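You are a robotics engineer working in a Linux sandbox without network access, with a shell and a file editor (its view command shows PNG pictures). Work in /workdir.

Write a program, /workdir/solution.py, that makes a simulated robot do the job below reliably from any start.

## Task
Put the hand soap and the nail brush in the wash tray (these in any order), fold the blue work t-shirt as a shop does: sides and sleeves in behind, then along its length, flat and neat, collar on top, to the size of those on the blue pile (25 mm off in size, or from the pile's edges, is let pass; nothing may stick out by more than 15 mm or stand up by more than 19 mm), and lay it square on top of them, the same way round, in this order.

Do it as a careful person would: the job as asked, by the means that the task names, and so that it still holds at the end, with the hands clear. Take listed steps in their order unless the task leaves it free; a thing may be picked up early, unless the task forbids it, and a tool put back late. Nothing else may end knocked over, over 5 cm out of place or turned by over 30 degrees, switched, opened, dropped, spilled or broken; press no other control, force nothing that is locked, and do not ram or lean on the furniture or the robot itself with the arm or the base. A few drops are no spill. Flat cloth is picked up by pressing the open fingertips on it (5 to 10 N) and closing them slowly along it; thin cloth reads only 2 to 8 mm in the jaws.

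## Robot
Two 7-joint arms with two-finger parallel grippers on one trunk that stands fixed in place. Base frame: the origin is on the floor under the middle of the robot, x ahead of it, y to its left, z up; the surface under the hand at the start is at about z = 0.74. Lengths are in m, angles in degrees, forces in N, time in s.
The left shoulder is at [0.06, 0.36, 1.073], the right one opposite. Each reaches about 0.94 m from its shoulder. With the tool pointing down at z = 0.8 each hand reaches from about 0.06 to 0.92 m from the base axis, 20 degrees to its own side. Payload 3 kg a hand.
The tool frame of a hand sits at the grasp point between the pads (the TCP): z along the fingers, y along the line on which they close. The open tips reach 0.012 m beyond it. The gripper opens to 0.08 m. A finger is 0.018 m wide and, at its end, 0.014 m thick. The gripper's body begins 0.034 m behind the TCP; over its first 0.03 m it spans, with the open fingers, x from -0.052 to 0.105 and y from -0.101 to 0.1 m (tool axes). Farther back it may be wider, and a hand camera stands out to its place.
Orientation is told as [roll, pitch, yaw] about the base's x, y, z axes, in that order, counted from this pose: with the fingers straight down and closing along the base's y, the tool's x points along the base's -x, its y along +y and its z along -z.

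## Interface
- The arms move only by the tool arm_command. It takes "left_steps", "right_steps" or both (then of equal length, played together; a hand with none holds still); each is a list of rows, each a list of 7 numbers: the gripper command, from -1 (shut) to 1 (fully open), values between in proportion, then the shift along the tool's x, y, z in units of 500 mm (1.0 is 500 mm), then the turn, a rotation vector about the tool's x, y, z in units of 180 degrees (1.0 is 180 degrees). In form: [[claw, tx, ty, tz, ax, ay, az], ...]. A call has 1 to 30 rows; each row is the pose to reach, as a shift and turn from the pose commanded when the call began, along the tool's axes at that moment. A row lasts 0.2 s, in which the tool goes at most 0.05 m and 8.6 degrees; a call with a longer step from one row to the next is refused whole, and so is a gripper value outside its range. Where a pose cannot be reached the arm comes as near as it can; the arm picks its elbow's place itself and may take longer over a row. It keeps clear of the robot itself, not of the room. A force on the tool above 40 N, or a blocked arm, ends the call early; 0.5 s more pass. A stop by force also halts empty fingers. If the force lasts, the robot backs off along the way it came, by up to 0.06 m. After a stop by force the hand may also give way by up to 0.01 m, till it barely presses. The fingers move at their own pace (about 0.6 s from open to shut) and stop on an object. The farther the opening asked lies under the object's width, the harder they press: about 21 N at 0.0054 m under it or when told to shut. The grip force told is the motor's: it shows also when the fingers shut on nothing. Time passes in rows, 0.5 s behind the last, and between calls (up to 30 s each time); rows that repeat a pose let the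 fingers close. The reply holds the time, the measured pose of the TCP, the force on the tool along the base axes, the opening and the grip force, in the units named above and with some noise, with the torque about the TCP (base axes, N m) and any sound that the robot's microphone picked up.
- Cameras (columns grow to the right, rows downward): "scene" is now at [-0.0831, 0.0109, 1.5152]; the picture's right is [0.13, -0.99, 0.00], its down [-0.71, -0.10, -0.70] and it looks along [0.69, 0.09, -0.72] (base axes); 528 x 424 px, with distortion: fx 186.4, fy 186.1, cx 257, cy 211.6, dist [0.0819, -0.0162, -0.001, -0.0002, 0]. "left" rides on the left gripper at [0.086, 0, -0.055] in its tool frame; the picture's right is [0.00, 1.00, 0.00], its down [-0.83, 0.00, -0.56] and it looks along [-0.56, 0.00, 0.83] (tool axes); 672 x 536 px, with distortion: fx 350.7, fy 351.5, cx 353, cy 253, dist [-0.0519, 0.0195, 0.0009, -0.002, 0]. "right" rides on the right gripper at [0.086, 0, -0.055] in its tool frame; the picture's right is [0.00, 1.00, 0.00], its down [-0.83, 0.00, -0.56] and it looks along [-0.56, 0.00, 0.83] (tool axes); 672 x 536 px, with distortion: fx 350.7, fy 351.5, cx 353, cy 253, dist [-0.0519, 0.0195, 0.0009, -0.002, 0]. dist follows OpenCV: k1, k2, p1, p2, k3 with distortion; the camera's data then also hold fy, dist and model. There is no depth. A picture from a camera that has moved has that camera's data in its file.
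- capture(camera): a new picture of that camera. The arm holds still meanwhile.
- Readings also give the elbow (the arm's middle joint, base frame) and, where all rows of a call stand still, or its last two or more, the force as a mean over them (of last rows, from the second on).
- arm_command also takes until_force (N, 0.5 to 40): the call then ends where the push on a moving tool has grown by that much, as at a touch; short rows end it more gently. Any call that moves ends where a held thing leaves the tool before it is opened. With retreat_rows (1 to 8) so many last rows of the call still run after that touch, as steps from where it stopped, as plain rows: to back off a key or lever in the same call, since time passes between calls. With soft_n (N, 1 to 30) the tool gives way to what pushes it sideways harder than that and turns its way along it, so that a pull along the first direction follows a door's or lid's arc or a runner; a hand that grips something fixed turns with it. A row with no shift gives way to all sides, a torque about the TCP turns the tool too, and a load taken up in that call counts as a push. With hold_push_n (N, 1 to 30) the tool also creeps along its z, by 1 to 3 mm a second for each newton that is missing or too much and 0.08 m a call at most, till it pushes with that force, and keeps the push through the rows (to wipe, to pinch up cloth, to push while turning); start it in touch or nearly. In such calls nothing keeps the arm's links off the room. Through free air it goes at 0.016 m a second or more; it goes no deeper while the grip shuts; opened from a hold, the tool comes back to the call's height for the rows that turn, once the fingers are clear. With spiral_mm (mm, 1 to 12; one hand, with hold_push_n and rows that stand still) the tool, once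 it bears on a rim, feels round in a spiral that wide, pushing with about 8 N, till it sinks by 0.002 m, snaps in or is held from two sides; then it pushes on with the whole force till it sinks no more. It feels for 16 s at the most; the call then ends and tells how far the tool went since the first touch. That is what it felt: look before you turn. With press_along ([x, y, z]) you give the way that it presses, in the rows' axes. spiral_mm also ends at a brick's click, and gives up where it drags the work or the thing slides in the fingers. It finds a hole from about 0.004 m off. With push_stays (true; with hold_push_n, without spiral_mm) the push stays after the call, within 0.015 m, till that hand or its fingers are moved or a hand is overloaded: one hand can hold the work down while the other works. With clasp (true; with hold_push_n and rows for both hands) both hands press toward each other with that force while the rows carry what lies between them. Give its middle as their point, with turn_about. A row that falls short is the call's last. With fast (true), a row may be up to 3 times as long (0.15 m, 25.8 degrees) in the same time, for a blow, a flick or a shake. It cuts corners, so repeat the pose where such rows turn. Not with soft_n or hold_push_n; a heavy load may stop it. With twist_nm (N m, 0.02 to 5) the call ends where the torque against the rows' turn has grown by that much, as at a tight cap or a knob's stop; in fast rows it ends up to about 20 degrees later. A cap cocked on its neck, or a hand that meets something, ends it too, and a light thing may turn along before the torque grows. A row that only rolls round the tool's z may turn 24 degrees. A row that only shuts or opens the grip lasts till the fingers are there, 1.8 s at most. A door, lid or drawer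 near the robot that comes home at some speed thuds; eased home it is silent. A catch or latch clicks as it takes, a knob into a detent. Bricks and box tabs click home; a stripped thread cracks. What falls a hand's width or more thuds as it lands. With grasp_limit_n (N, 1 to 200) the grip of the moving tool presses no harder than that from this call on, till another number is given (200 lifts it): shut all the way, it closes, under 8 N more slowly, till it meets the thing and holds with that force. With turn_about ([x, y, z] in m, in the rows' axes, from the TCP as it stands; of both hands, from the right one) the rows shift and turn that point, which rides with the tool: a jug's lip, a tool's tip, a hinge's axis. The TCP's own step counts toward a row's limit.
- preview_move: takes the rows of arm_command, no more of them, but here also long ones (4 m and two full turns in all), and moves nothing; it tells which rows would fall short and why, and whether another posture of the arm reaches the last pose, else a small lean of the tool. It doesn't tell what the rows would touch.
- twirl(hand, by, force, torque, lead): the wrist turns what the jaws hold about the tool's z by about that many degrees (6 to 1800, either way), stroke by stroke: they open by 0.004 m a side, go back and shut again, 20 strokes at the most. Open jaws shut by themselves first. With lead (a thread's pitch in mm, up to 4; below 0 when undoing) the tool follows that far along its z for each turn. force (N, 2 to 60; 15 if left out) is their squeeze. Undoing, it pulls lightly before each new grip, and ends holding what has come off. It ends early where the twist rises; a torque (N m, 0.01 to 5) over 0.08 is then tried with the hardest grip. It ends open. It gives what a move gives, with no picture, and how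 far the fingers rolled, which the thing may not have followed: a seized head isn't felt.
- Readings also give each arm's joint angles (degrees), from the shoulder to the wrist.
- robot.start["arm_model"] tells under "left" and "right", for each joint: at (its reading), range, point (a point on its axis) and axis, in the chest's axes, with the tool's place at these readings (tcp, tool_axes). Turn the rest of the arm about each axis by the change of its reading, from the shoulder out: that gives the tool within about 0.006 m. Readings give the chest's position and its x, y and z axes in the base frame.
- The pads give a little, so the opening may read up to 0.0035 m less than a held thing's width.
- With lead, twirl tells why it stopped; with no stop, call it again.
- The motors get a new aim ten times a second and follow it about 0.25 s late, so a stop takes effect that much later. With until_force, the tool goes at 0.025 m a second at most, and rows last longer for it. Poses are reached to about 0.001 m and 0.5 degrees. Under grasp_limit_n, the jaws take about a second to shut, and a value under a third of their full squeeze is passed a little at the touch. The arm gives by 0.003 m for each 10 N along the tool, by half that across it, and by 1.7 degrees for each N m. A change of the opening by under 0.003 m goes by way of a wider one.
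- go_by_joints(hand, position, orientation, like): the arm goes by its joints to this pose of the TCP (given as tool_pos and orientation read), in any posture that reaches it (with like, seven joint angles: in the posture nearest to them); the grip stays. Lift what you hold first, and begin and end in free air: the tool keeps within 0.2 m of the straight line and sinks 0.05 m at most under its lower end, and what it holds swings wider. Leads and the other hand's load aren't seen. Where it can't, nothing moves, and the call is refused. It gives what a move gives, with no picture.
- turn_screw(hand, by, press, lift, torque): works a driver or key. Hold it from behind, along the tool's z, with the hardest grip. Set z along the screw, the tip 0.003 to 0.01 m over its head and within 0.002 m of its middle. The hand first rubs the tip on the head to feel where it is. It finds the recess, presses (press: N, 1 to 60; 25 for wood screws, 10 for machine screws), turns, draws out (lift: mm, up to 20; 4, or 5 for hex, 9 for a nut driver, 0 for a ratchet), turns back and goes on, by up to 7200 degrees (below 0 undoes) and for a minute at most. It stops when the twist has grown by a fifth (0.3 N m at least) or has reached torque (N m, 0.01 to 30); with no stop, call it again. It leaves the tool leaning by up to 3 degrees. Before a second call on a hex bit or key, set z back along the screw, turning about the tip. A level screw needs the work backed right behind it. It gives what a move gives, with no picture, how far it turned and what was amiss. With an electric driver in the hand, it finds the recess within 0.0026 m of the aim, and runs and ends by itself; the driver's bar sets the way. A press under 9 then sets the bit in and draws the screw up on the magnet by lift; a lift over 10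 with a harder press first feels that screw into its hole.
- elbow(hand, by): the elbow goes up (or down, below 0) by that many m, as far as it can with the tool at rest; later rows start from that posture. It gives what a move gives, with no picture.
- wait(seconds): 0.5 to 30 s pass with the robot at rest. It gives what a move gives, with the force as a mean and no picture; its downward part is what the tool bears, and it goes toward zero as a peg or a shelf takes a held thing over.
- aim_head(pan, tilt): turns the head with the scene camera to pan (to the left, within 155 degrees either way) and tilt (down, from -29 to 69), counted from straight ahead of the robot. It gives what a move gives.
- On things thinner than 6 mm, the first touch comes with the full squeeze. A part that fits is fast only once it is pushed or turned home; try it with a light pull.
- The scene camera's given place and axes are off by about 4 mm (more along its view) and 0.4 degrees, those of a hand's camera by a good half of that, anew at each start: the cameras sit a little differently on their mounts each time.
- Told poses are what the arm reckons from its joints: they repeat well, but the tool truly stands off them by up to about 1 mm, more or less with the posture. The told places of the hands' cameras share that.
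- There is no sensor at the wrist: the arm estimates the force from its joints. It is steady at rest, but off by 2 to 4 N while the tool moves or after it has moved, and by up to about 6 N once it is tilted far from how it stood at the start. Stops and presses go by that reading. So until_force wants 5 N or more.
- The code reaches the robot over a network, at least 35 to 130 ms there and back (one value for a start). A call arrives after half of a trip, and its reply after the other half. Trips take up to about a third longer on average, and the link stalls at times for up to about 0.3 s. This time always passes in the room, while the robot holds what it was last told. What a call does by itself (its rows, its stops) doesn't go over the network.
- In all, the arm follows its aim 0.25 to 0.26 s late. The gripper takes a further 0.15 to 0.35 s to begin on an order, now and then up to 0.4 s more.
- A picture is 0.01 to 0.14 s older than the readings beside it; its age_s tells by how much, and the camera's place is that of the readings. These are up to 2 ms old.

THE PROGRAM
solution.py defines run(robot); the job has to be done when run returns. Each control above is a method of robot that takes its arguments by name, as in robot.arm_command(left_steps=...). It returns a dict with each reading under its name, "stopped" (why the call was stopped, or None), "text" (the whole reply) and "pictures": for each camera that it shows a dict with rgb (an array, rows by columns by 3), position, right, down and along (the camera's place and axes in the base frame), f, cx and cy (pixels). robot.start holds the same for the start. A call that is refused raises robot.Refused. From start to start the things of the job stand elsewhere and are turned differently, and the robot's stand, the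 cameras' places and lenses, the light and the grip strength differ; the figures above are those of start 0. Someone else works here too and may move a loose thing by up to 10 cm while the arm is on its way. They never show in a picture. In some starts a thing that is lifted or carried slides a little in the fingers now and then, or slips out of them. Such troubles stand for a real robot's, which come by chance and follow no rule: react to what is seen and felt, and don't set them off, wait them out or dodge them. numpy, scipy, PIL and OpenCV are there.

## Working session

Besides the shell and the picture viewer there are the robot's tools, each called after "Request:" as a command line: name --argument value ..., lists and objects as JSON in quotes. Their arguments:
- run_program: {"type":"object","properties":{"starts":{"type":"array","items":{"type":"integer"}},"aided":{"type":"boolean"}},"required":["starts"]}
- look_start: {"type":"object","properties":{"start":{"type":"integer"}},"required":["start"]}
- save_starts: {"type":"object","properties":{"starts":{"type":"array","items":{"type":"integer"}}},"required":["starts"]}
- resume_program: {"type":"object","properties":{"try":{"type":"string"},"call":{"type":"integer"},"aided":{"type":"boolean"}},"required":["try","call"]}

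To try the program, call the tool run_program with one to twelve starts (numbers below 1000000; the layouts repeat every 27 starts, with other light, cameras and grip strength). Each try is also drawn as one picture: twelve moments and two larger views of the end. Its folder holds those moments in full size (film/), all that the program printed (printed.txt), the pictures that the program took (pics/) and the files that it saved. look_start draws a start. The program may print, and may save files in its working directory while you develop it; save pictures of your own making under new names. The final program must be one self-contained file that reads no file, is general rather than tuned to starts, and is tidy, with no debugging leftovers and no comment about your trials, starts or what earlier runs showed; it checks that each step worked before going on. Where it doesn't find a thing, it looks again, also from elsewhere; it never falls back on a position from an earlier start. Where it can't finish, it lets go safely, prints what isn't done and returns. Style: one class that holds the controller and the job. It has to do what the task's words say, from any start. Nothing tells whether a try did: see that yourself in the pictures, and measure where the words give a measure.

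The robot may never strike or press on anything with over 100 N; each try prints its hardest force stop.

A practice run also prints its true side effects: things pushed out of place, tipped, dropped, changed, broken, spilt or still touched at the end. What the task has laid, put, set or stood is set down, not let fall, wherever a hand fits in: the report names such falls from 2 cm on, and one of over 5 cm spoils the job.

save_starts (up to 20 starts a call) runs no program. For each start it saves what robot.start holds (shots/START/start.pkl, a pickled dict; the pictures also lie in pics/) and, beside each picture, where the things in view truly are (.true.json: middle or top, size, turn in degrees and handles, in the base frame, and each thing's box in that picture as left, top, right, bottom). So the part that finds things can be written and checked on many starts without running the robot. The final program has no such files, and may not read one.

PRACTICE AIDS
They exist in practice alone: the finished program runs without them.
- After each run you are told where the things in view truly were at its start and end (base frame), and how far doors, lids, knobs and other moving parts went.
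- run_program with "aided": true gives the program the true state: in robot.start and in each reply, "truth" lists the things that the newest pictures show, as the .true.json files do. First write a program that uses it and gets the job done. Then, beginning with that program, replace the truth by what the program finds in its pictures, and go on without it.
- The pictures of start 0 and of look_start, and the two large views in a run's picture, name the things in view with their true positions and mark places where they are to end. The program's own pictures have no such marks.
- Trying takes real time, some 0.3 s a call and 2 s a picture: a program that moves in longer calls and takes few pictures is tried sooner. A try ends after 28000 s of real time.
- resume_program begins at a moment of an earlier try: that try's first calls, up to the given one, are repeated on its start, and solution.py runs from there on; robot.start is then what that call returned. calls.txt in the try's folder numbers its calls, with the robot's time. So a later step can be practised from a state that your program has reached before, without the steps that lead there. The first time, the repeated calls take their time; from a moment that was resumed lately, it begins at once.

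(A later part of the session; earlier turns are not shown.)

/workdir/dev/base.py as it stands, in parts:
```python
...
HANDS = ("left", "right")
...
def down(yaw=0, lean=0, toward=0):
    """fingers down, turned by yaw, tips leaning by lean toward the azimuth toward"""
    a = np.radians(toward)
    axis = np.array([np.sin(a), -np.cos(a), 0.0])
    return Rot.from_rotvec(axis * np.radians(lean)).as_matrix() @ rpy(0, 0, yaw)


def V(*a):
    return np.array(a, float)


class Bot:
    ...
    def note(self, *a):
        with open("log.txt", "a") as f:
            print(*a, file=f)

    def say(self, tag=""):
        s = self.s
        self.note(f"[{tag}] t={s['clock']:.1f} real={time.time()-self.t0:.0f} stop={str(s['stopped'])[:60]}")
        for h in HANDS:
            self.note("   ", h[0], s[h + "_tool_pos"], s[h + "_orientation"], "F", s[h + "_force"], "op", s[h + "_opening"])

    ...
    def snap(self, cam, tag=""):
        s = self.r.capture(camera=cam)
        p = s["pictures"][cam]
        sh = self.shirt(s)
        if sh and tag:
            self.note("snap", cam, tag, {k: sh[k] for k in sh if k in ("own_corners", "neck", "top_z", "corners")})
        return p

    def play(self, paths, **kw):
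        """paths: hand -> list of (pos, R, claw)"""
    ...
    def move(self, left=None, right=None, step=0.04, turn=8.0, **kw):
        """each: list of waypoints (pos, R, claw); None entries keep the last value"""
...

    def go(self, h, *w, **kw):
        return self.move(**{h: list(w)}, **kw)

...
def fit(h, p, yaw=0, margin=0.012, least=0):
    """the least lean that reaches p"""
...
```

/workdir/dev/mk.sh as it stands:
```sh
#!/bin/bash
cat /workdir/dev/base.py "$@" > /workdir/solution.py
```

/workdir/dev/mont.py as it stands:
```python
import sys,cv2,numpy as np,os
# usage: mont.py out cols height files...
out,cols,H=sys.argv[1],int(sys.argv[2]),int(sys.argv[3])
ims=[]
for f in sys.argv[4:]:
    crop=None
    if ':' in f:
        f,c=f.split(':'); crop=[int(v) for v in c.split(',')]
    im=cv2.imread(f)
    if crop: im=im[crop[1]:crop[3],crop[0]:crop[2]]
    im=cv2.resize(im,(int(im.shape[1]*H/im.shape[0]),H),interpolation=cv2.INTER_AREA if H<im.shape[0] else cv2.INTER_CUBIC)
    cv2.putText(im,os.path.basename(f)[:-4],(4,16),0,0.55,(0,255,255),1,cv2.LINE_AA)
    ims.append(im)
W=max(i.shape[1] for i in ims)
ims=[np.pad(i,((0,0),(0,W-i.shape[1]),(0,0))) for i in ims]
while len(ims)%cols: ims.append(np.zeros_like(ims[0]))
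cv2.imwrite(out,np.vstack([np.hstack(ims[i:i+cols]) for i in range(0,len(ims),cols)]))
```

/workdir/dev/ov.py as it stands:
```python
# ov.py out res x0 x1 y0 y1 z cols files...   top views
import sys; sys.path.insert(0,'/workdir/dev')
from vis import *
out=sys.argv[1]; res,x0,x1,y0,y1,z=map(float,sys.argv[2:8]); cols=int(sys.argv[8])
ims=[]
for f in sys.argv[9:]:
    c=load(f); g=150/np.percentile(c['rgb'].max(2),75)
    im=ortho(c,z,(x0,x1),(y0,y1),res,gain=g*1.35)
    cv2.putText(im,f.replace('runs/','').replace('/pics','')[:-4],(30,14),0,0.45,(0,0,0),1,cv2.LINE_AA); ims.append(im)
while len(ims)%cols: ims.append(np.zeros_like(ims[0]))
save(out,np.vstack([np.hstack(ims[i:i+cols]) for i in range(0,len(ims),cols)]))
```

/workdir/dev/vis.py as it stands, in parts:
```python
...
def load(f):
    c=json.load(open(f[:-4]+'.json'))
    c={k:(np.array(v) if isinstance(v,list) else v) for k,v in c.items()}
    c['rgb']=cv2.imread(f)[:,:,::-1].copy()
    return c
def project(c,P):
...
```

View /workdir/tmp/m.png

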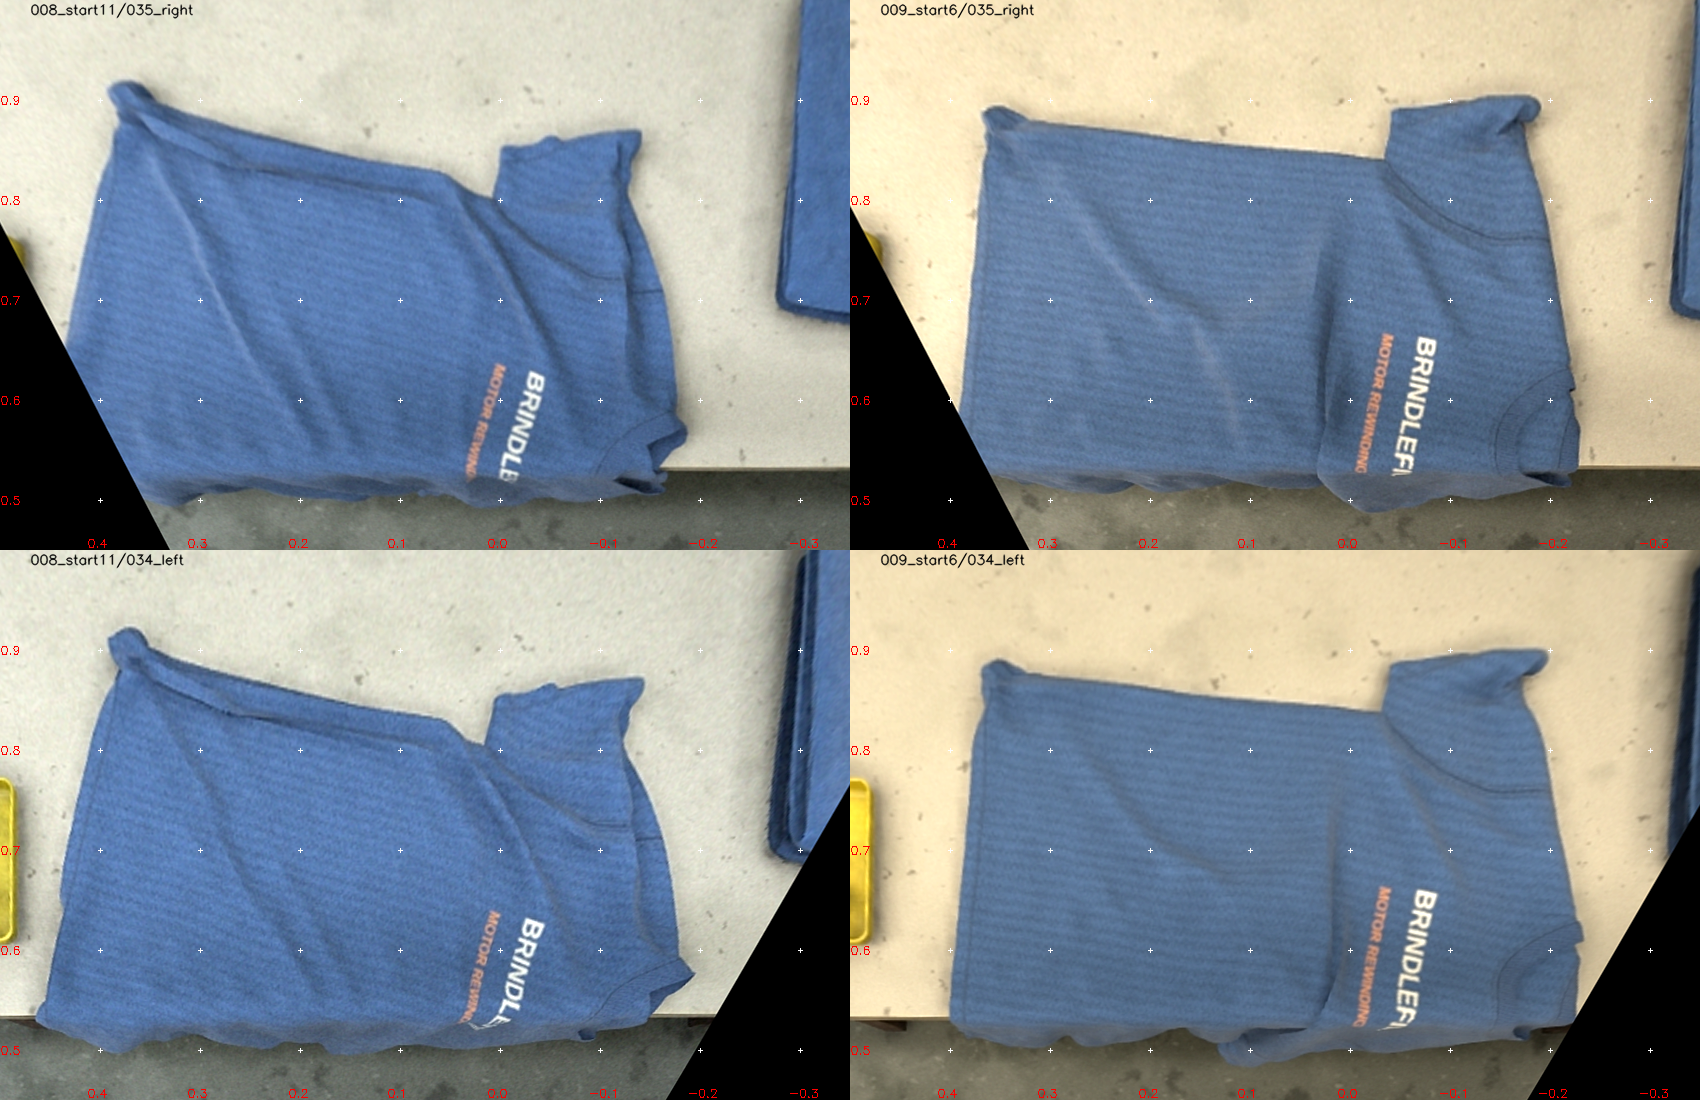

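```bash
cd /workdir
python3 - <<'EOF'
s=open('/workdir/dev/base.py').read()
a=s.index('    def go(self')
s=s[:a]+'''    def glide(self, left=None, right=None, speed=0.2, turn=40.0, hold=0, **kw):
        """like move, but at one eased pace along all the waypoints"""
        W = {h: ([w] if isinstance(w, tuple) else w) for h, w in (("left", left), ("right", right)) if w is not None}
        m = max(len(w) for w in W.values())
        K = {h: [(*self.cmd[h], self.claw[h])] for h in W}
        T = [0.0]
        for k in range(m):
            dt = 1e-3
            for h, w in W.items():
                t = tuple(w[min(k, len(w) - 1)]) + (None, None)
                c = K[h][-1]
                n = (c[0] if t[0] is None else np.array(t[0], float), c[1] if t[1] is None else t[1], c[2] if t[2] is None else t[2])
                dt = max(dt, np.linalg.norm(n[0] - c[0]) / speed, np.degrees(Rot.from_matrix(c[1].T @ n[1]).magnitude()) / turn)
                K[h].append(n)
            T.append(T[-1] + dt)
        ramp = min(0.6, T[-1])
        n = int(np.ceil((T[-1] + ramp) / 0.2))
        v = np.minimum(1, np.minimum(np.arange(n) + 0.5, np.arange(n)[::-1] + 0.5) * 0.2 / ramp)
        U = np.cumsum(v) / v.sum() * T[-1]
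        paths = {h: [] for h in W}
        for u in U:
            k = min(m, max(1, int(np.searchsorted(T, u))))
            f = (u - T[k - 1]) / (T[k] - T[k - 1])
            for h in W:
                a, b = K[h][k - 1], K[h][k]
                paths[h].append((a[0] * (1 - f) + b[0] * f, a[1] @ Rot.from_rotvec(Rot.from_matrix(a[1].T @ b[1]).as_rotvec() * f).as_matrix(), b[2]))
        return self.play({h: p + p[-1:] * hold for h, p in paths.items()}, **kw)

    def pinch2(self, hands, push=7, rows=5):
        paths = {}
        for h in hands:
            p, R = self.cmd[h]
            c0 = self.claw[h]
            paths[h] = [(p, R, c0)] + [(p, R, c0 + (-1 - c0) * (i + 1) / rows) for i in range(rows)] + [(p, R, -1)]
        self.play(paths, hold_push_n=push)
        self.say("pinch2")

    def both(self, *keys):
        for cam in HANDS:
            self.snap(cam, "x" if cam == "left" else "")

'''+s[a:]
open('/workdir/dev/base.py','w').write(s)
EOF
cat > dev/e5.py <<'EOF'

def run(robot):
    b = Bot(robot)
    b.note(time.time())
    pl, pr = V(0.775, 0.35, 0.76), V(0.717, -0.187, 0.76)
    up = V(0, 0, 0.06)
    b.move(left=[(pl + up, down(-96), 0.1), (pl, None)], right=[(pr + up, down(84), 0.1), (pr, None)], step=0.05)
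    b.say("down")
    b.pinch2(HANDS)
    b.both()
    yl, yr = 0.362, -0.188
    def at(x, h):
        l, r = V(x, yl, 0.752 + h), V(x, yr, 0.752 + h)
        return (l, fit("left", l, -90)), (r, fit("right", r, 90))
    def via(*w, **kw):
        P = [at(*k) for k in w]
        b.glide(left=[p[0] for p in P], right=[p[1] for p in P], **kw)
    via((0.73, 0.2), (0.76, 0.52), hold=2)
    b.say("hang"); b.snap("scene"); b.both()
    via((0.66, 0.39), (0.52, 0.275), speed=0.15)
    b.say("back"); b.both()
    via((0.585, 0.26), (0.845, 0.008), speed=0.15)
    b.say("laid"); b.snap("scene"); b.both()
    pl, pr = b.cmd["left"][0], b.cmd["right"][0]
    b.move(left=[(None, None, -0.2)] * 3 + [(pl + V(0.01, 0.04, 0.01), None), (pl + V(-0.02, 0.04, 0.1), None), (V(0.55, 0.3, 1.2), down(0), 1)], right=[(None, None, -0.2)] * 3 + [(pr + V(0.01, -0.04, 0.01), None), (pr + V(-0.02, -0.04, 0.1), None), (V(0.55, -0.1, 1.2), down(0), 1)], step=0.05)
    b.both(); b.say("end")
EOF
dev/mk.sh dev/e5.py; tail -4 runs/009_start6/calls.txt
```

```text
21 77.5 s arm_command
22 82.5 s arm_command
23 82.6 s capture
24 82.8 s capture
```

Request:
resume_program --try "009_start6" --call 22 --aided true

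```text
start 6: the program ran to its end; ended at 114 s after 18 calls; force stops 0; side effects: wash tray was pushed out of place; wash soap was dropped, not set down; hand soap was let fall 10 cm into its place; picture: runs/010_start6/film.png
truly, at the start (base frame, m): hand soap middle [0.608, -0.086, 0.752], turned -81.0 degrees; wash tray top [0.695, 0.33, 0.744], turned -90.0 degrees; nail brush middle [0.61, -0.217, 0.753], turned -84.0 degrees; blue work t-shirt middle [0.768, -0.025, 0.764], its own corners (two of the hem, then the upper outer ends) [[0.737, 0.15, 0.75], [0.764, 0.064, 0.741], [0.823, 0.102, 0.741], [0.798, 0.021, 0.784]], the middle of its top edge [0.762, 0.011, 0.776], 22% lying open; wash tray middle [0.695, 0.33, 0.751], turned -90.0 degrees; folded blue t-shirt middle [0.85, -0.462, 0.769], turned -94.0 degrees
truly, at the end (base frame, m): wash tray top [0.686, 0.55, 0.744], turned -90.0 degrees; nail brush middle [0.649, 0.551, 0.757], turned -90.0 degrees; blue work t-shirt middle [0.707, 0.009, 0.751], its own corners (two of the hem, then the upper outer ends) [[0.745, 0.361, 0.742], [0.691, 0.306, 0.742], [0.741, -0.108, 0.744], [0.716, -0.178, 0.741]], the middle of its top edge [0.688, -0.268, 0.742], 51% lying open
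```

```bash
cd /workdir; d=$(ls -d runs/* | tail -1); cut -c1-230 $d/log.txt; python3 dev/mont.py tmp/m.png 4 380 $(ls $d/pics/*.png | tail -12)
```

```text
1798031518.8309228
[down] t=86.1 real=9 stop=None
    l [0.7765, 0.3492, 0.7615] [0.1, 0.2, -96.1] F [0.4, 0.8, -0.8] op 0.0436
    r [0.7164, -0.1854, 0.76] [0.0, 0.1, 83.9] F [1.7, -0.9, 1.5] op 0.0436
[pinch2] t=94.1 real=123 stop=None
    l [0.7779, 0.3488, 0.7542] [0.5, 0.3, -96.1] F [-0.8, 1.5, 6.8] op 0.002
    r [0.7164, -0.1846, 0.7567] [-0.1, -0.2, 83.9] F [0.9, -0.6, 7.1] op 0.004
snap left x {'corners': [[0.888, -0.186, 0.744], [0.885, 0.369, 0.742], [0.518, 0.403, 0.673], [0.52, -0.243, 0.694]], 'top_z': 0.77, 'own_corners': [[0.874, 0.368, 0.744], [0.535, 0.399, 0.655], [0.517, -0.041, 0.45], [0.869, -0.
   !! short left [ 0.001  0.003 -0.007] 0.5 
[hang] t=98.9 real=192 stop=None
    l [0.7608, 0.3646, 1.2652] [6.8, -0.4, -90.1] F [0.7, 0.2, -2.0] op 0.002
    r [0.7609, -0.1891, 1.268] [-11.3, -2.7, 90.2] F [2.0, -1.4, -0.6] op 0.004
snap left x {'corners': [[0.766, 0.384, 1.239], [0.75, 0.39, 1.249], [0.767, -0.275, 1.031], [0.767, -0.275, 1.031]], 'top_z': 1.273, 'own_corners': [[0.764, 0.365, 1.142], [0.784, 0.301, 0.902], [0.745, -0.113, 0.756], [0.812, -0
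[back] t=102.9 real=247 stop=None
    l [0.5203, 0.3622, 1.0279] [0.2, 0.1, -90.0] F [0.3, -0.1, -1.3] op 0.002
    r [0.5209, -0.1893, 1.0237] [0.0, -0.2, 90.2] F [1.1, -1.0, 2.1] op 0.004
snap left x {'corners': [[0.786, 0.271, 0.742], [0.512, 0.391, 1.013], [0.508, -0.273, 0.785], [0.721, -0.135, 0.744]], 'top_z': 1.028, 'own_corners': [[0.542, 0.369, 0.906], [0.673, 0.314, 0.742], [0.739, -0.106, 0.743], [0.579, 
[laid] t=107.4 real=309 stop=None
    l [0.844, 0.3634, 0.7607] [0.1, 0.1, -90.1] F [-0.6, 0.0, -1.9] op 0.002
    r [0.8448, -0.1876, 0.7605] [-5.0, -1.2, 90.2] F [-0.9, -0.4, 9.6] op 0.004
snap left x {'corners': [[0.863, -0.199, 0.747], [0.843, 0.397, 0.749], [0.602, 0.363, 0.751], [0.589, -0.251, 0.746]], 'top_z': 0.783, 'own_corners': [[0.735, 0.375, 0.742], [0.686, 0.315, 0.742], [0.739, -0.105, 0.741], [0.721, 
snap left x {'corners': [[0.848, -0.233, 0.758], [0.859, 0.372, 0.758], [0.612, 0.358, 0.753], [0.612, -0.282, 0.742]], 'top_z': 0.781, 'own_corners': [[0.745, 0.361, 0.742], [0.691, 0.306, 0.742], [0.741, -0.108, 0.744], [0.716, 
[end] t=114.0 real=353 stop=None
    l [0.5501, 0.2999, 1.2001] [0.3, 0.0, 0.2] F [0.3, -0.1, -1.1] op 0.0796
    r [0.5501, -0.1009, 1.1969] [-0.2, 0.1, 0.0] F [-0.9, -1.1, 0.9] op 0.0796
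```

View /workdir/tmp/m.png

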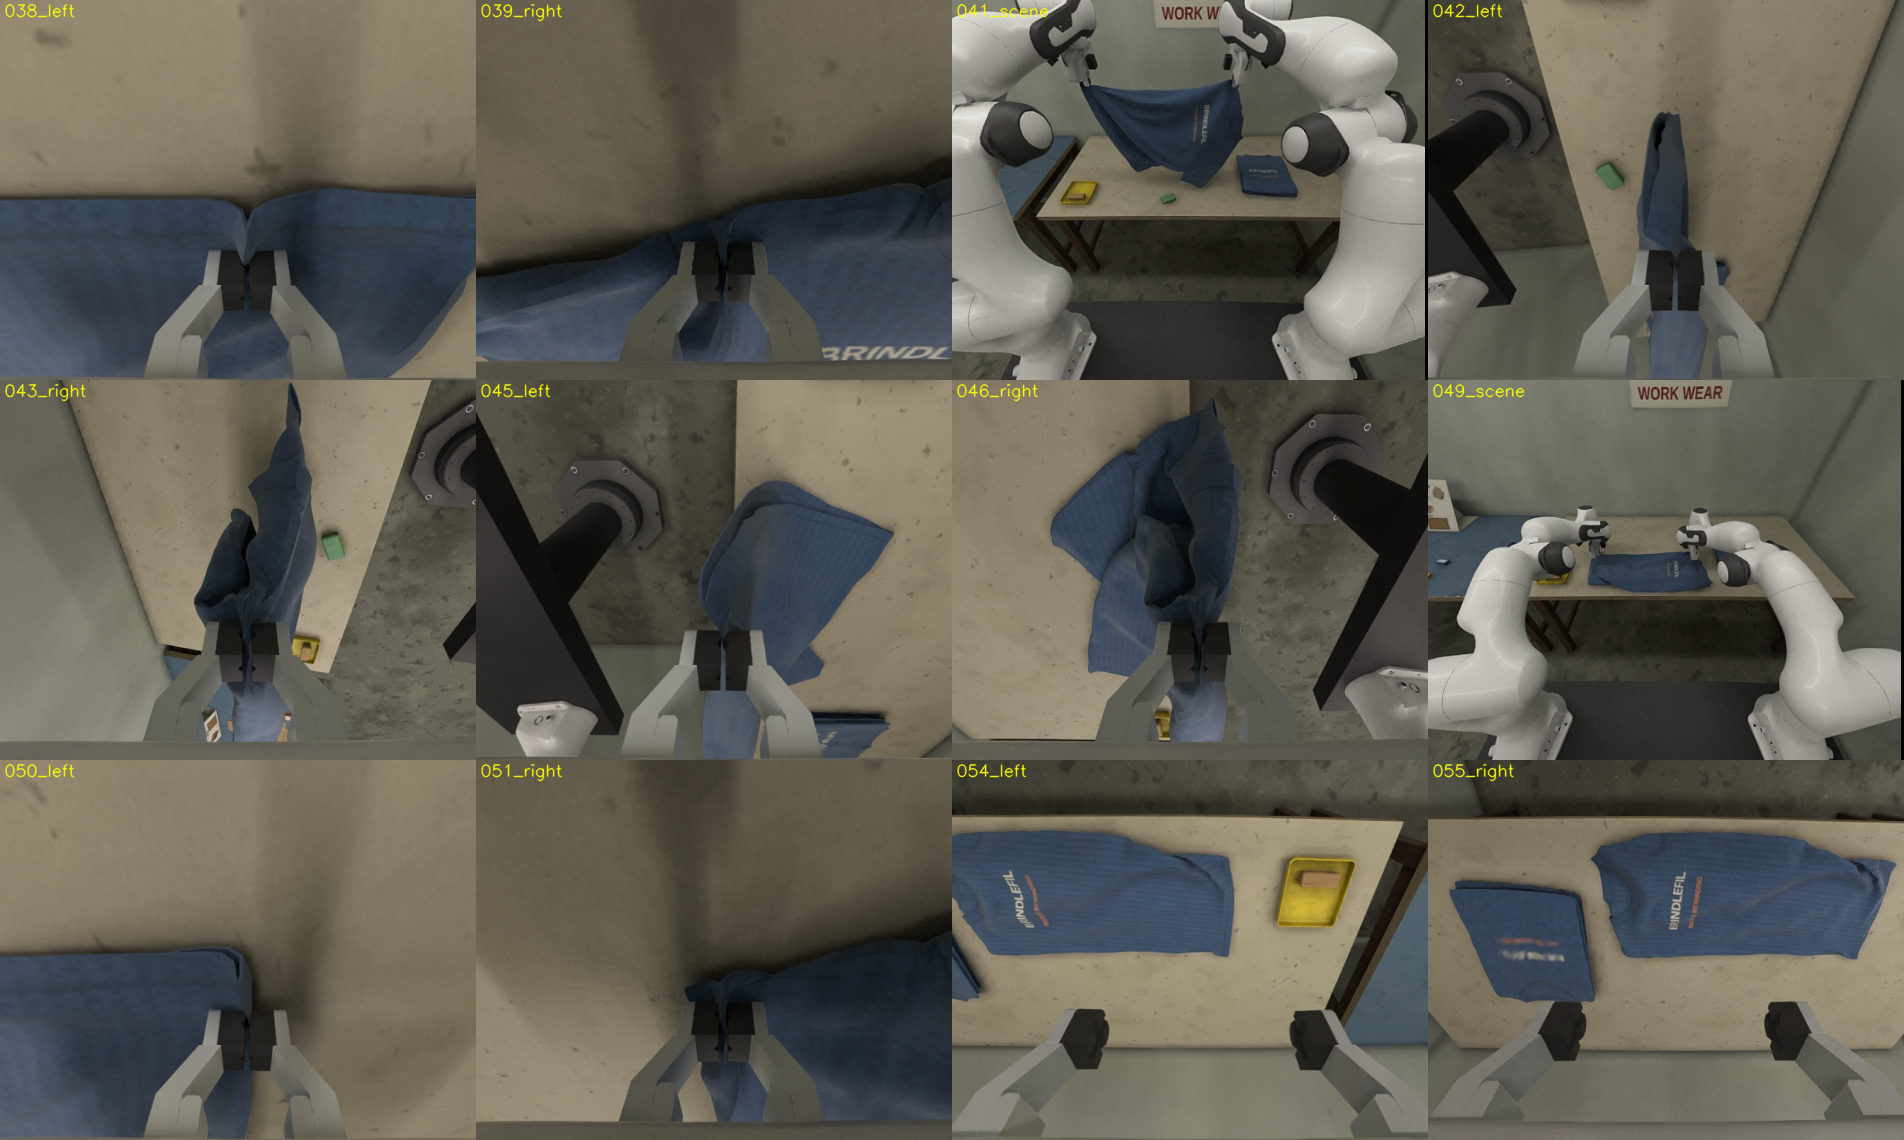

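```bash
cd /workdir; python3 dev/ov.py tmp/m.png 0.0008 0.5 0.95 -0.38 0.45 0.75 1 runs/010_start6/pics/055_right.png; python3 dev/mont.py tmp/m2.png 1 560 runs/010_start6/pics/041_scene.png:120,60,380,250; python3 -c "
import cv2,numpy as np
a=cv2.imread('tmp/m.png');b=cv2.imread('tmp/m2.png');cv2.imwrite('tmp/m.png',np.hstack([a[:560],b]))"; grep snap runs/010_start6/log.txt | sed 's/.*top_z/top_z/'; cat runs/010_start6/calls.txt | tail -18 | tr '\n' ';'
```

```text
top_z': 0.77, 'own_corners': [[0.874, 0.368, 0.744], [0.535, 0.399, 0.655], [0.517, -0.041, 0.45], [0.869, -0.186, 0.755]], 'neck': [0.562, -0.23, 0.743]}
top_z': 1.273, 'own_corners': [[0.764, 0.365, 1.142], [0.784, 0.301, 0.902], [0.745, -0.113, 0.756], [0.812, -0.166, 1.094]], 'neck': [0.757, -0.254, 1.107]}
top_z': 1.028, 'own_corners': [[0.542, 0.369, 0.906], [0.673, 0.314, 0.742], [0.739, -0.106, 0.743], [0.579, -0.171, 0.849]], 'neck': [0.505, -0.254, 0.863]}
top_z': 0.783, 'own_corners': [[0.735, 0.375, 0.742], [0.686, 0.315, 0.742], [0.739, -0.105, 0.741], [0.721, -0.167, 0.741]], 'neck': [0.701, -0.256, 0.743]}
top_z': 0.781, 'own_corners': [[0.745, 0.361, 0.742], [0.691, 0.306, 0.742], [0.741, -0.108, 0.744], [0.716, -0.178, 0.741]], 'neck': [0.688, -0.268, 0.742]}
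23 86.1 s arm_command;24 94.1 s arm_command;25 94.3 s capture;26 94.4 s capture;27 98.9 s arm_command;28 99.0 s capture;29 99.1 s capture;30 99.3 s capture;31 102.9 s arm_command;32 103.1 s capture;33 103.2 s capture;34 107.4 s arm_command;35 107.6 s capture;36 107.7 s capture;37 107.8 s capture;38 114.0 s arm_command;39 114.1 s capture;40 114.2 s capture;
```

View /workdir/tmp/m.png

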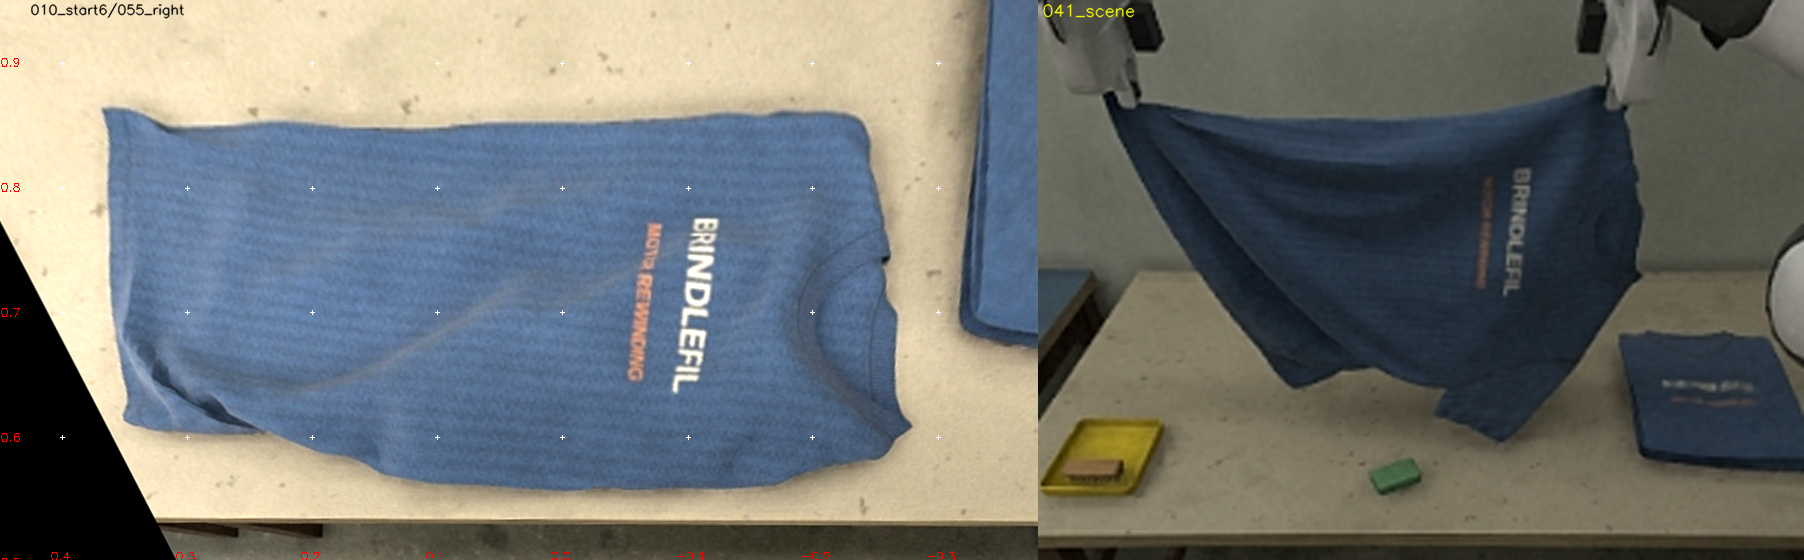

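```bash
cd /workdir
python3 - <<'EOF'
import sys,pickle,json; sys.path.insert(0,'dev')
from vis import *
rows={k:[] for k in ['table','soap','brush','tray','shirt','floor','wall']}
edges=[]
for s in range(29):
    d=pickle.load(open(f'shots/{s}/start.pkl','rb'))
    T={t['name']:t for c in ['scene','left','right'] for t in json.load(open(f'shots/{s}/pics/000_{c}.true.json'))['things'] if 'centre' in t}
    for cam in ['left','right']:
        c=d['pictures'][cam]; im=cv2.GaussianBlur(c['rgb'].astype(np.float32),(0,0),1.5)+1
        X,Y=np.meshgrid(np.arange(0.56,1.0,0.01),np.arange(-0.8,0.6,0.01))
        uv=project(c,np.stack([X,Y,0*X+0.74],-1)).reshape(-1,2); ok=(uv[:,0]>0)&(uv[:,0]<671)&(uv[:,1]>0)&(uv[:,1]<340)
        px=im[uv[ok,1].astype(int),uv[ok,0].astype(int)]
        px=px[px.sum(1)>np.median(px.sum(1))]
        tb=np.median(px,0); rows['table'].append(tb)
        def at(p,k):
            u,v=project(c,np.array(p))
            if 5<u<667 and 5<v<340: rows[k].append(np.log(im[int(v),int(u)]/tb))
        for k,n in (('soap','hand soap'),('brush','nail brush'),('tray','wash tray')):
            p=list(T[n]['centre']); p[2]=T[n]['foot_top_z'][1] if k!='tray' else 0.745; at(p,k)
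        p=list(T['blue work t-shirt']['centre']); at([p[0]-0.07,p[1]+0.05,0.76],'shirt'); at([p[0],p[1]-0.1,0.78],'shirt'); at([0.48,c['position'][1],0.74],'floor')
        xs=np.arange(0.45,0.6,0.001); uv=project(c,np.stack([xs,0*xs+c['position'][1]+(0.1 if cam=='left' else -0.1),0*xs+0.74],-1))
        if uv[:,1].min()>0:
            g=im[uv[:,1].astype(int),uv[:,0].astype(int)].sum(1); edges.append(round(xs[np.argmax(g>0.75*g[-30:].mean())],3))
for k,v in rows.items():
    if not v: continue
    v=np.array(v)
    if k=='table': print(k,v.min(0),v.max(0), 'B/R',np.log(v[:,2]/v[:,0]).min(),np.log(v[:,2]/v[:,0]).max()); continue
    f=np.stack([v[:,2]-v[:,0],v[:,1]-v[:,0],v[:,1]-v[:,2],v[:,1]],1)
    print(k,len(v),'b-r,g-r,g-b,g'); print(np.round(np.percentile(f,[0,10,50,90,100],axis=0).T,2).tolist())
print(edges)
EOF
python3 dev/mont.py tmp/m.png 3 330 shots/25/pics/000_scene.png:100,100,500,320 shots/25/pics/000_right.png shots/25/pics/000_left.png runs/006_start2/pics/00[2-4]_right.png $(ls runs/006_start2/pics/*right.png | tail -1) runs/007_start6/film/02*.png
```

```text
table [112.28908 110.65761  94.79913] [220.43156 210.38632 178.3653 ] B/R -0.5009295 0.014924419
soap 40 b-r,g-r,g-b,g
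[[0.16, 0.19, 0.21, 0.22, 0.25], [0.36, 0.38, 0.4, 0.42, 0.44], [0.16, 0.17, 0.19, 0.21, 0.24], [-0.29, -0.21, -0.04, 0.03, 0.14]]
brush 29 b-r,g-r,g-b,g
[[-0.46, -0.44, -0.42, -0.4, -0.4], [-0.19, -0.18, -0.18, -0.16, -0.16], [0.22, 0.23, 0.24, 0.27, 0.28], [-0.36, -0.32, -0.21, -0.17, -0.15]]
tray 29 b-r,g-r,g-b,g
[[-1.26, -1.22, -1.16, -1.03, -1.01], [-0.08, -0.07, -0.07, -0.06, -0.06], [0.94, 0.96, 1.09, 1.15, 1.19], [-0.03, -0.01, 0.06, 0.08, 0.09]]
shirt 103 b-r,g-r,g-b,g
[[0.38, 0.69, 0.74, 0.79, 0.83], [0.15, 0.28, 0.32, 0.34, 0.36], [-0.48, -0.45, -0.43, -0.4, -0.22], [-1.28, -0.79, -0.66, -0.53, -0.36]]
floor 36 b-r,g-r,g-b,g
[[-0.15, -0.09, -0.0, 0.05, 0.08], [-0.0, 0.02, 0.05, 0.06, 0.07], [-0.01, 0.0, 0.05, 0.12, 0.15], [-1.47, -1.33, -1.13, -0.61, -0.59]]
[np.float64(0.539), np.float64(0.533), np.float64(0.533), np.float64(0.538), np.float64(0.538), np.float64(0.534), np.float64(0.533), np.float64(0.535), np.float64(0.536), np.float64(0.536), np.float64(0.533), np.float64(0.534), np.float64(0.537), np.float64(0.533), np.float64(0.537), np.float64(0.532), np.float64(0.539), np.float64(0.535), np.float64(0.535), np.float64(0.534), np.float64(0.533), np.float64(0.535), np.float64(0.535), np.float64(0.535), np.float64(0.537), np.float64(0.536), np.float64(0.537), np.float64(0.537)]
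```

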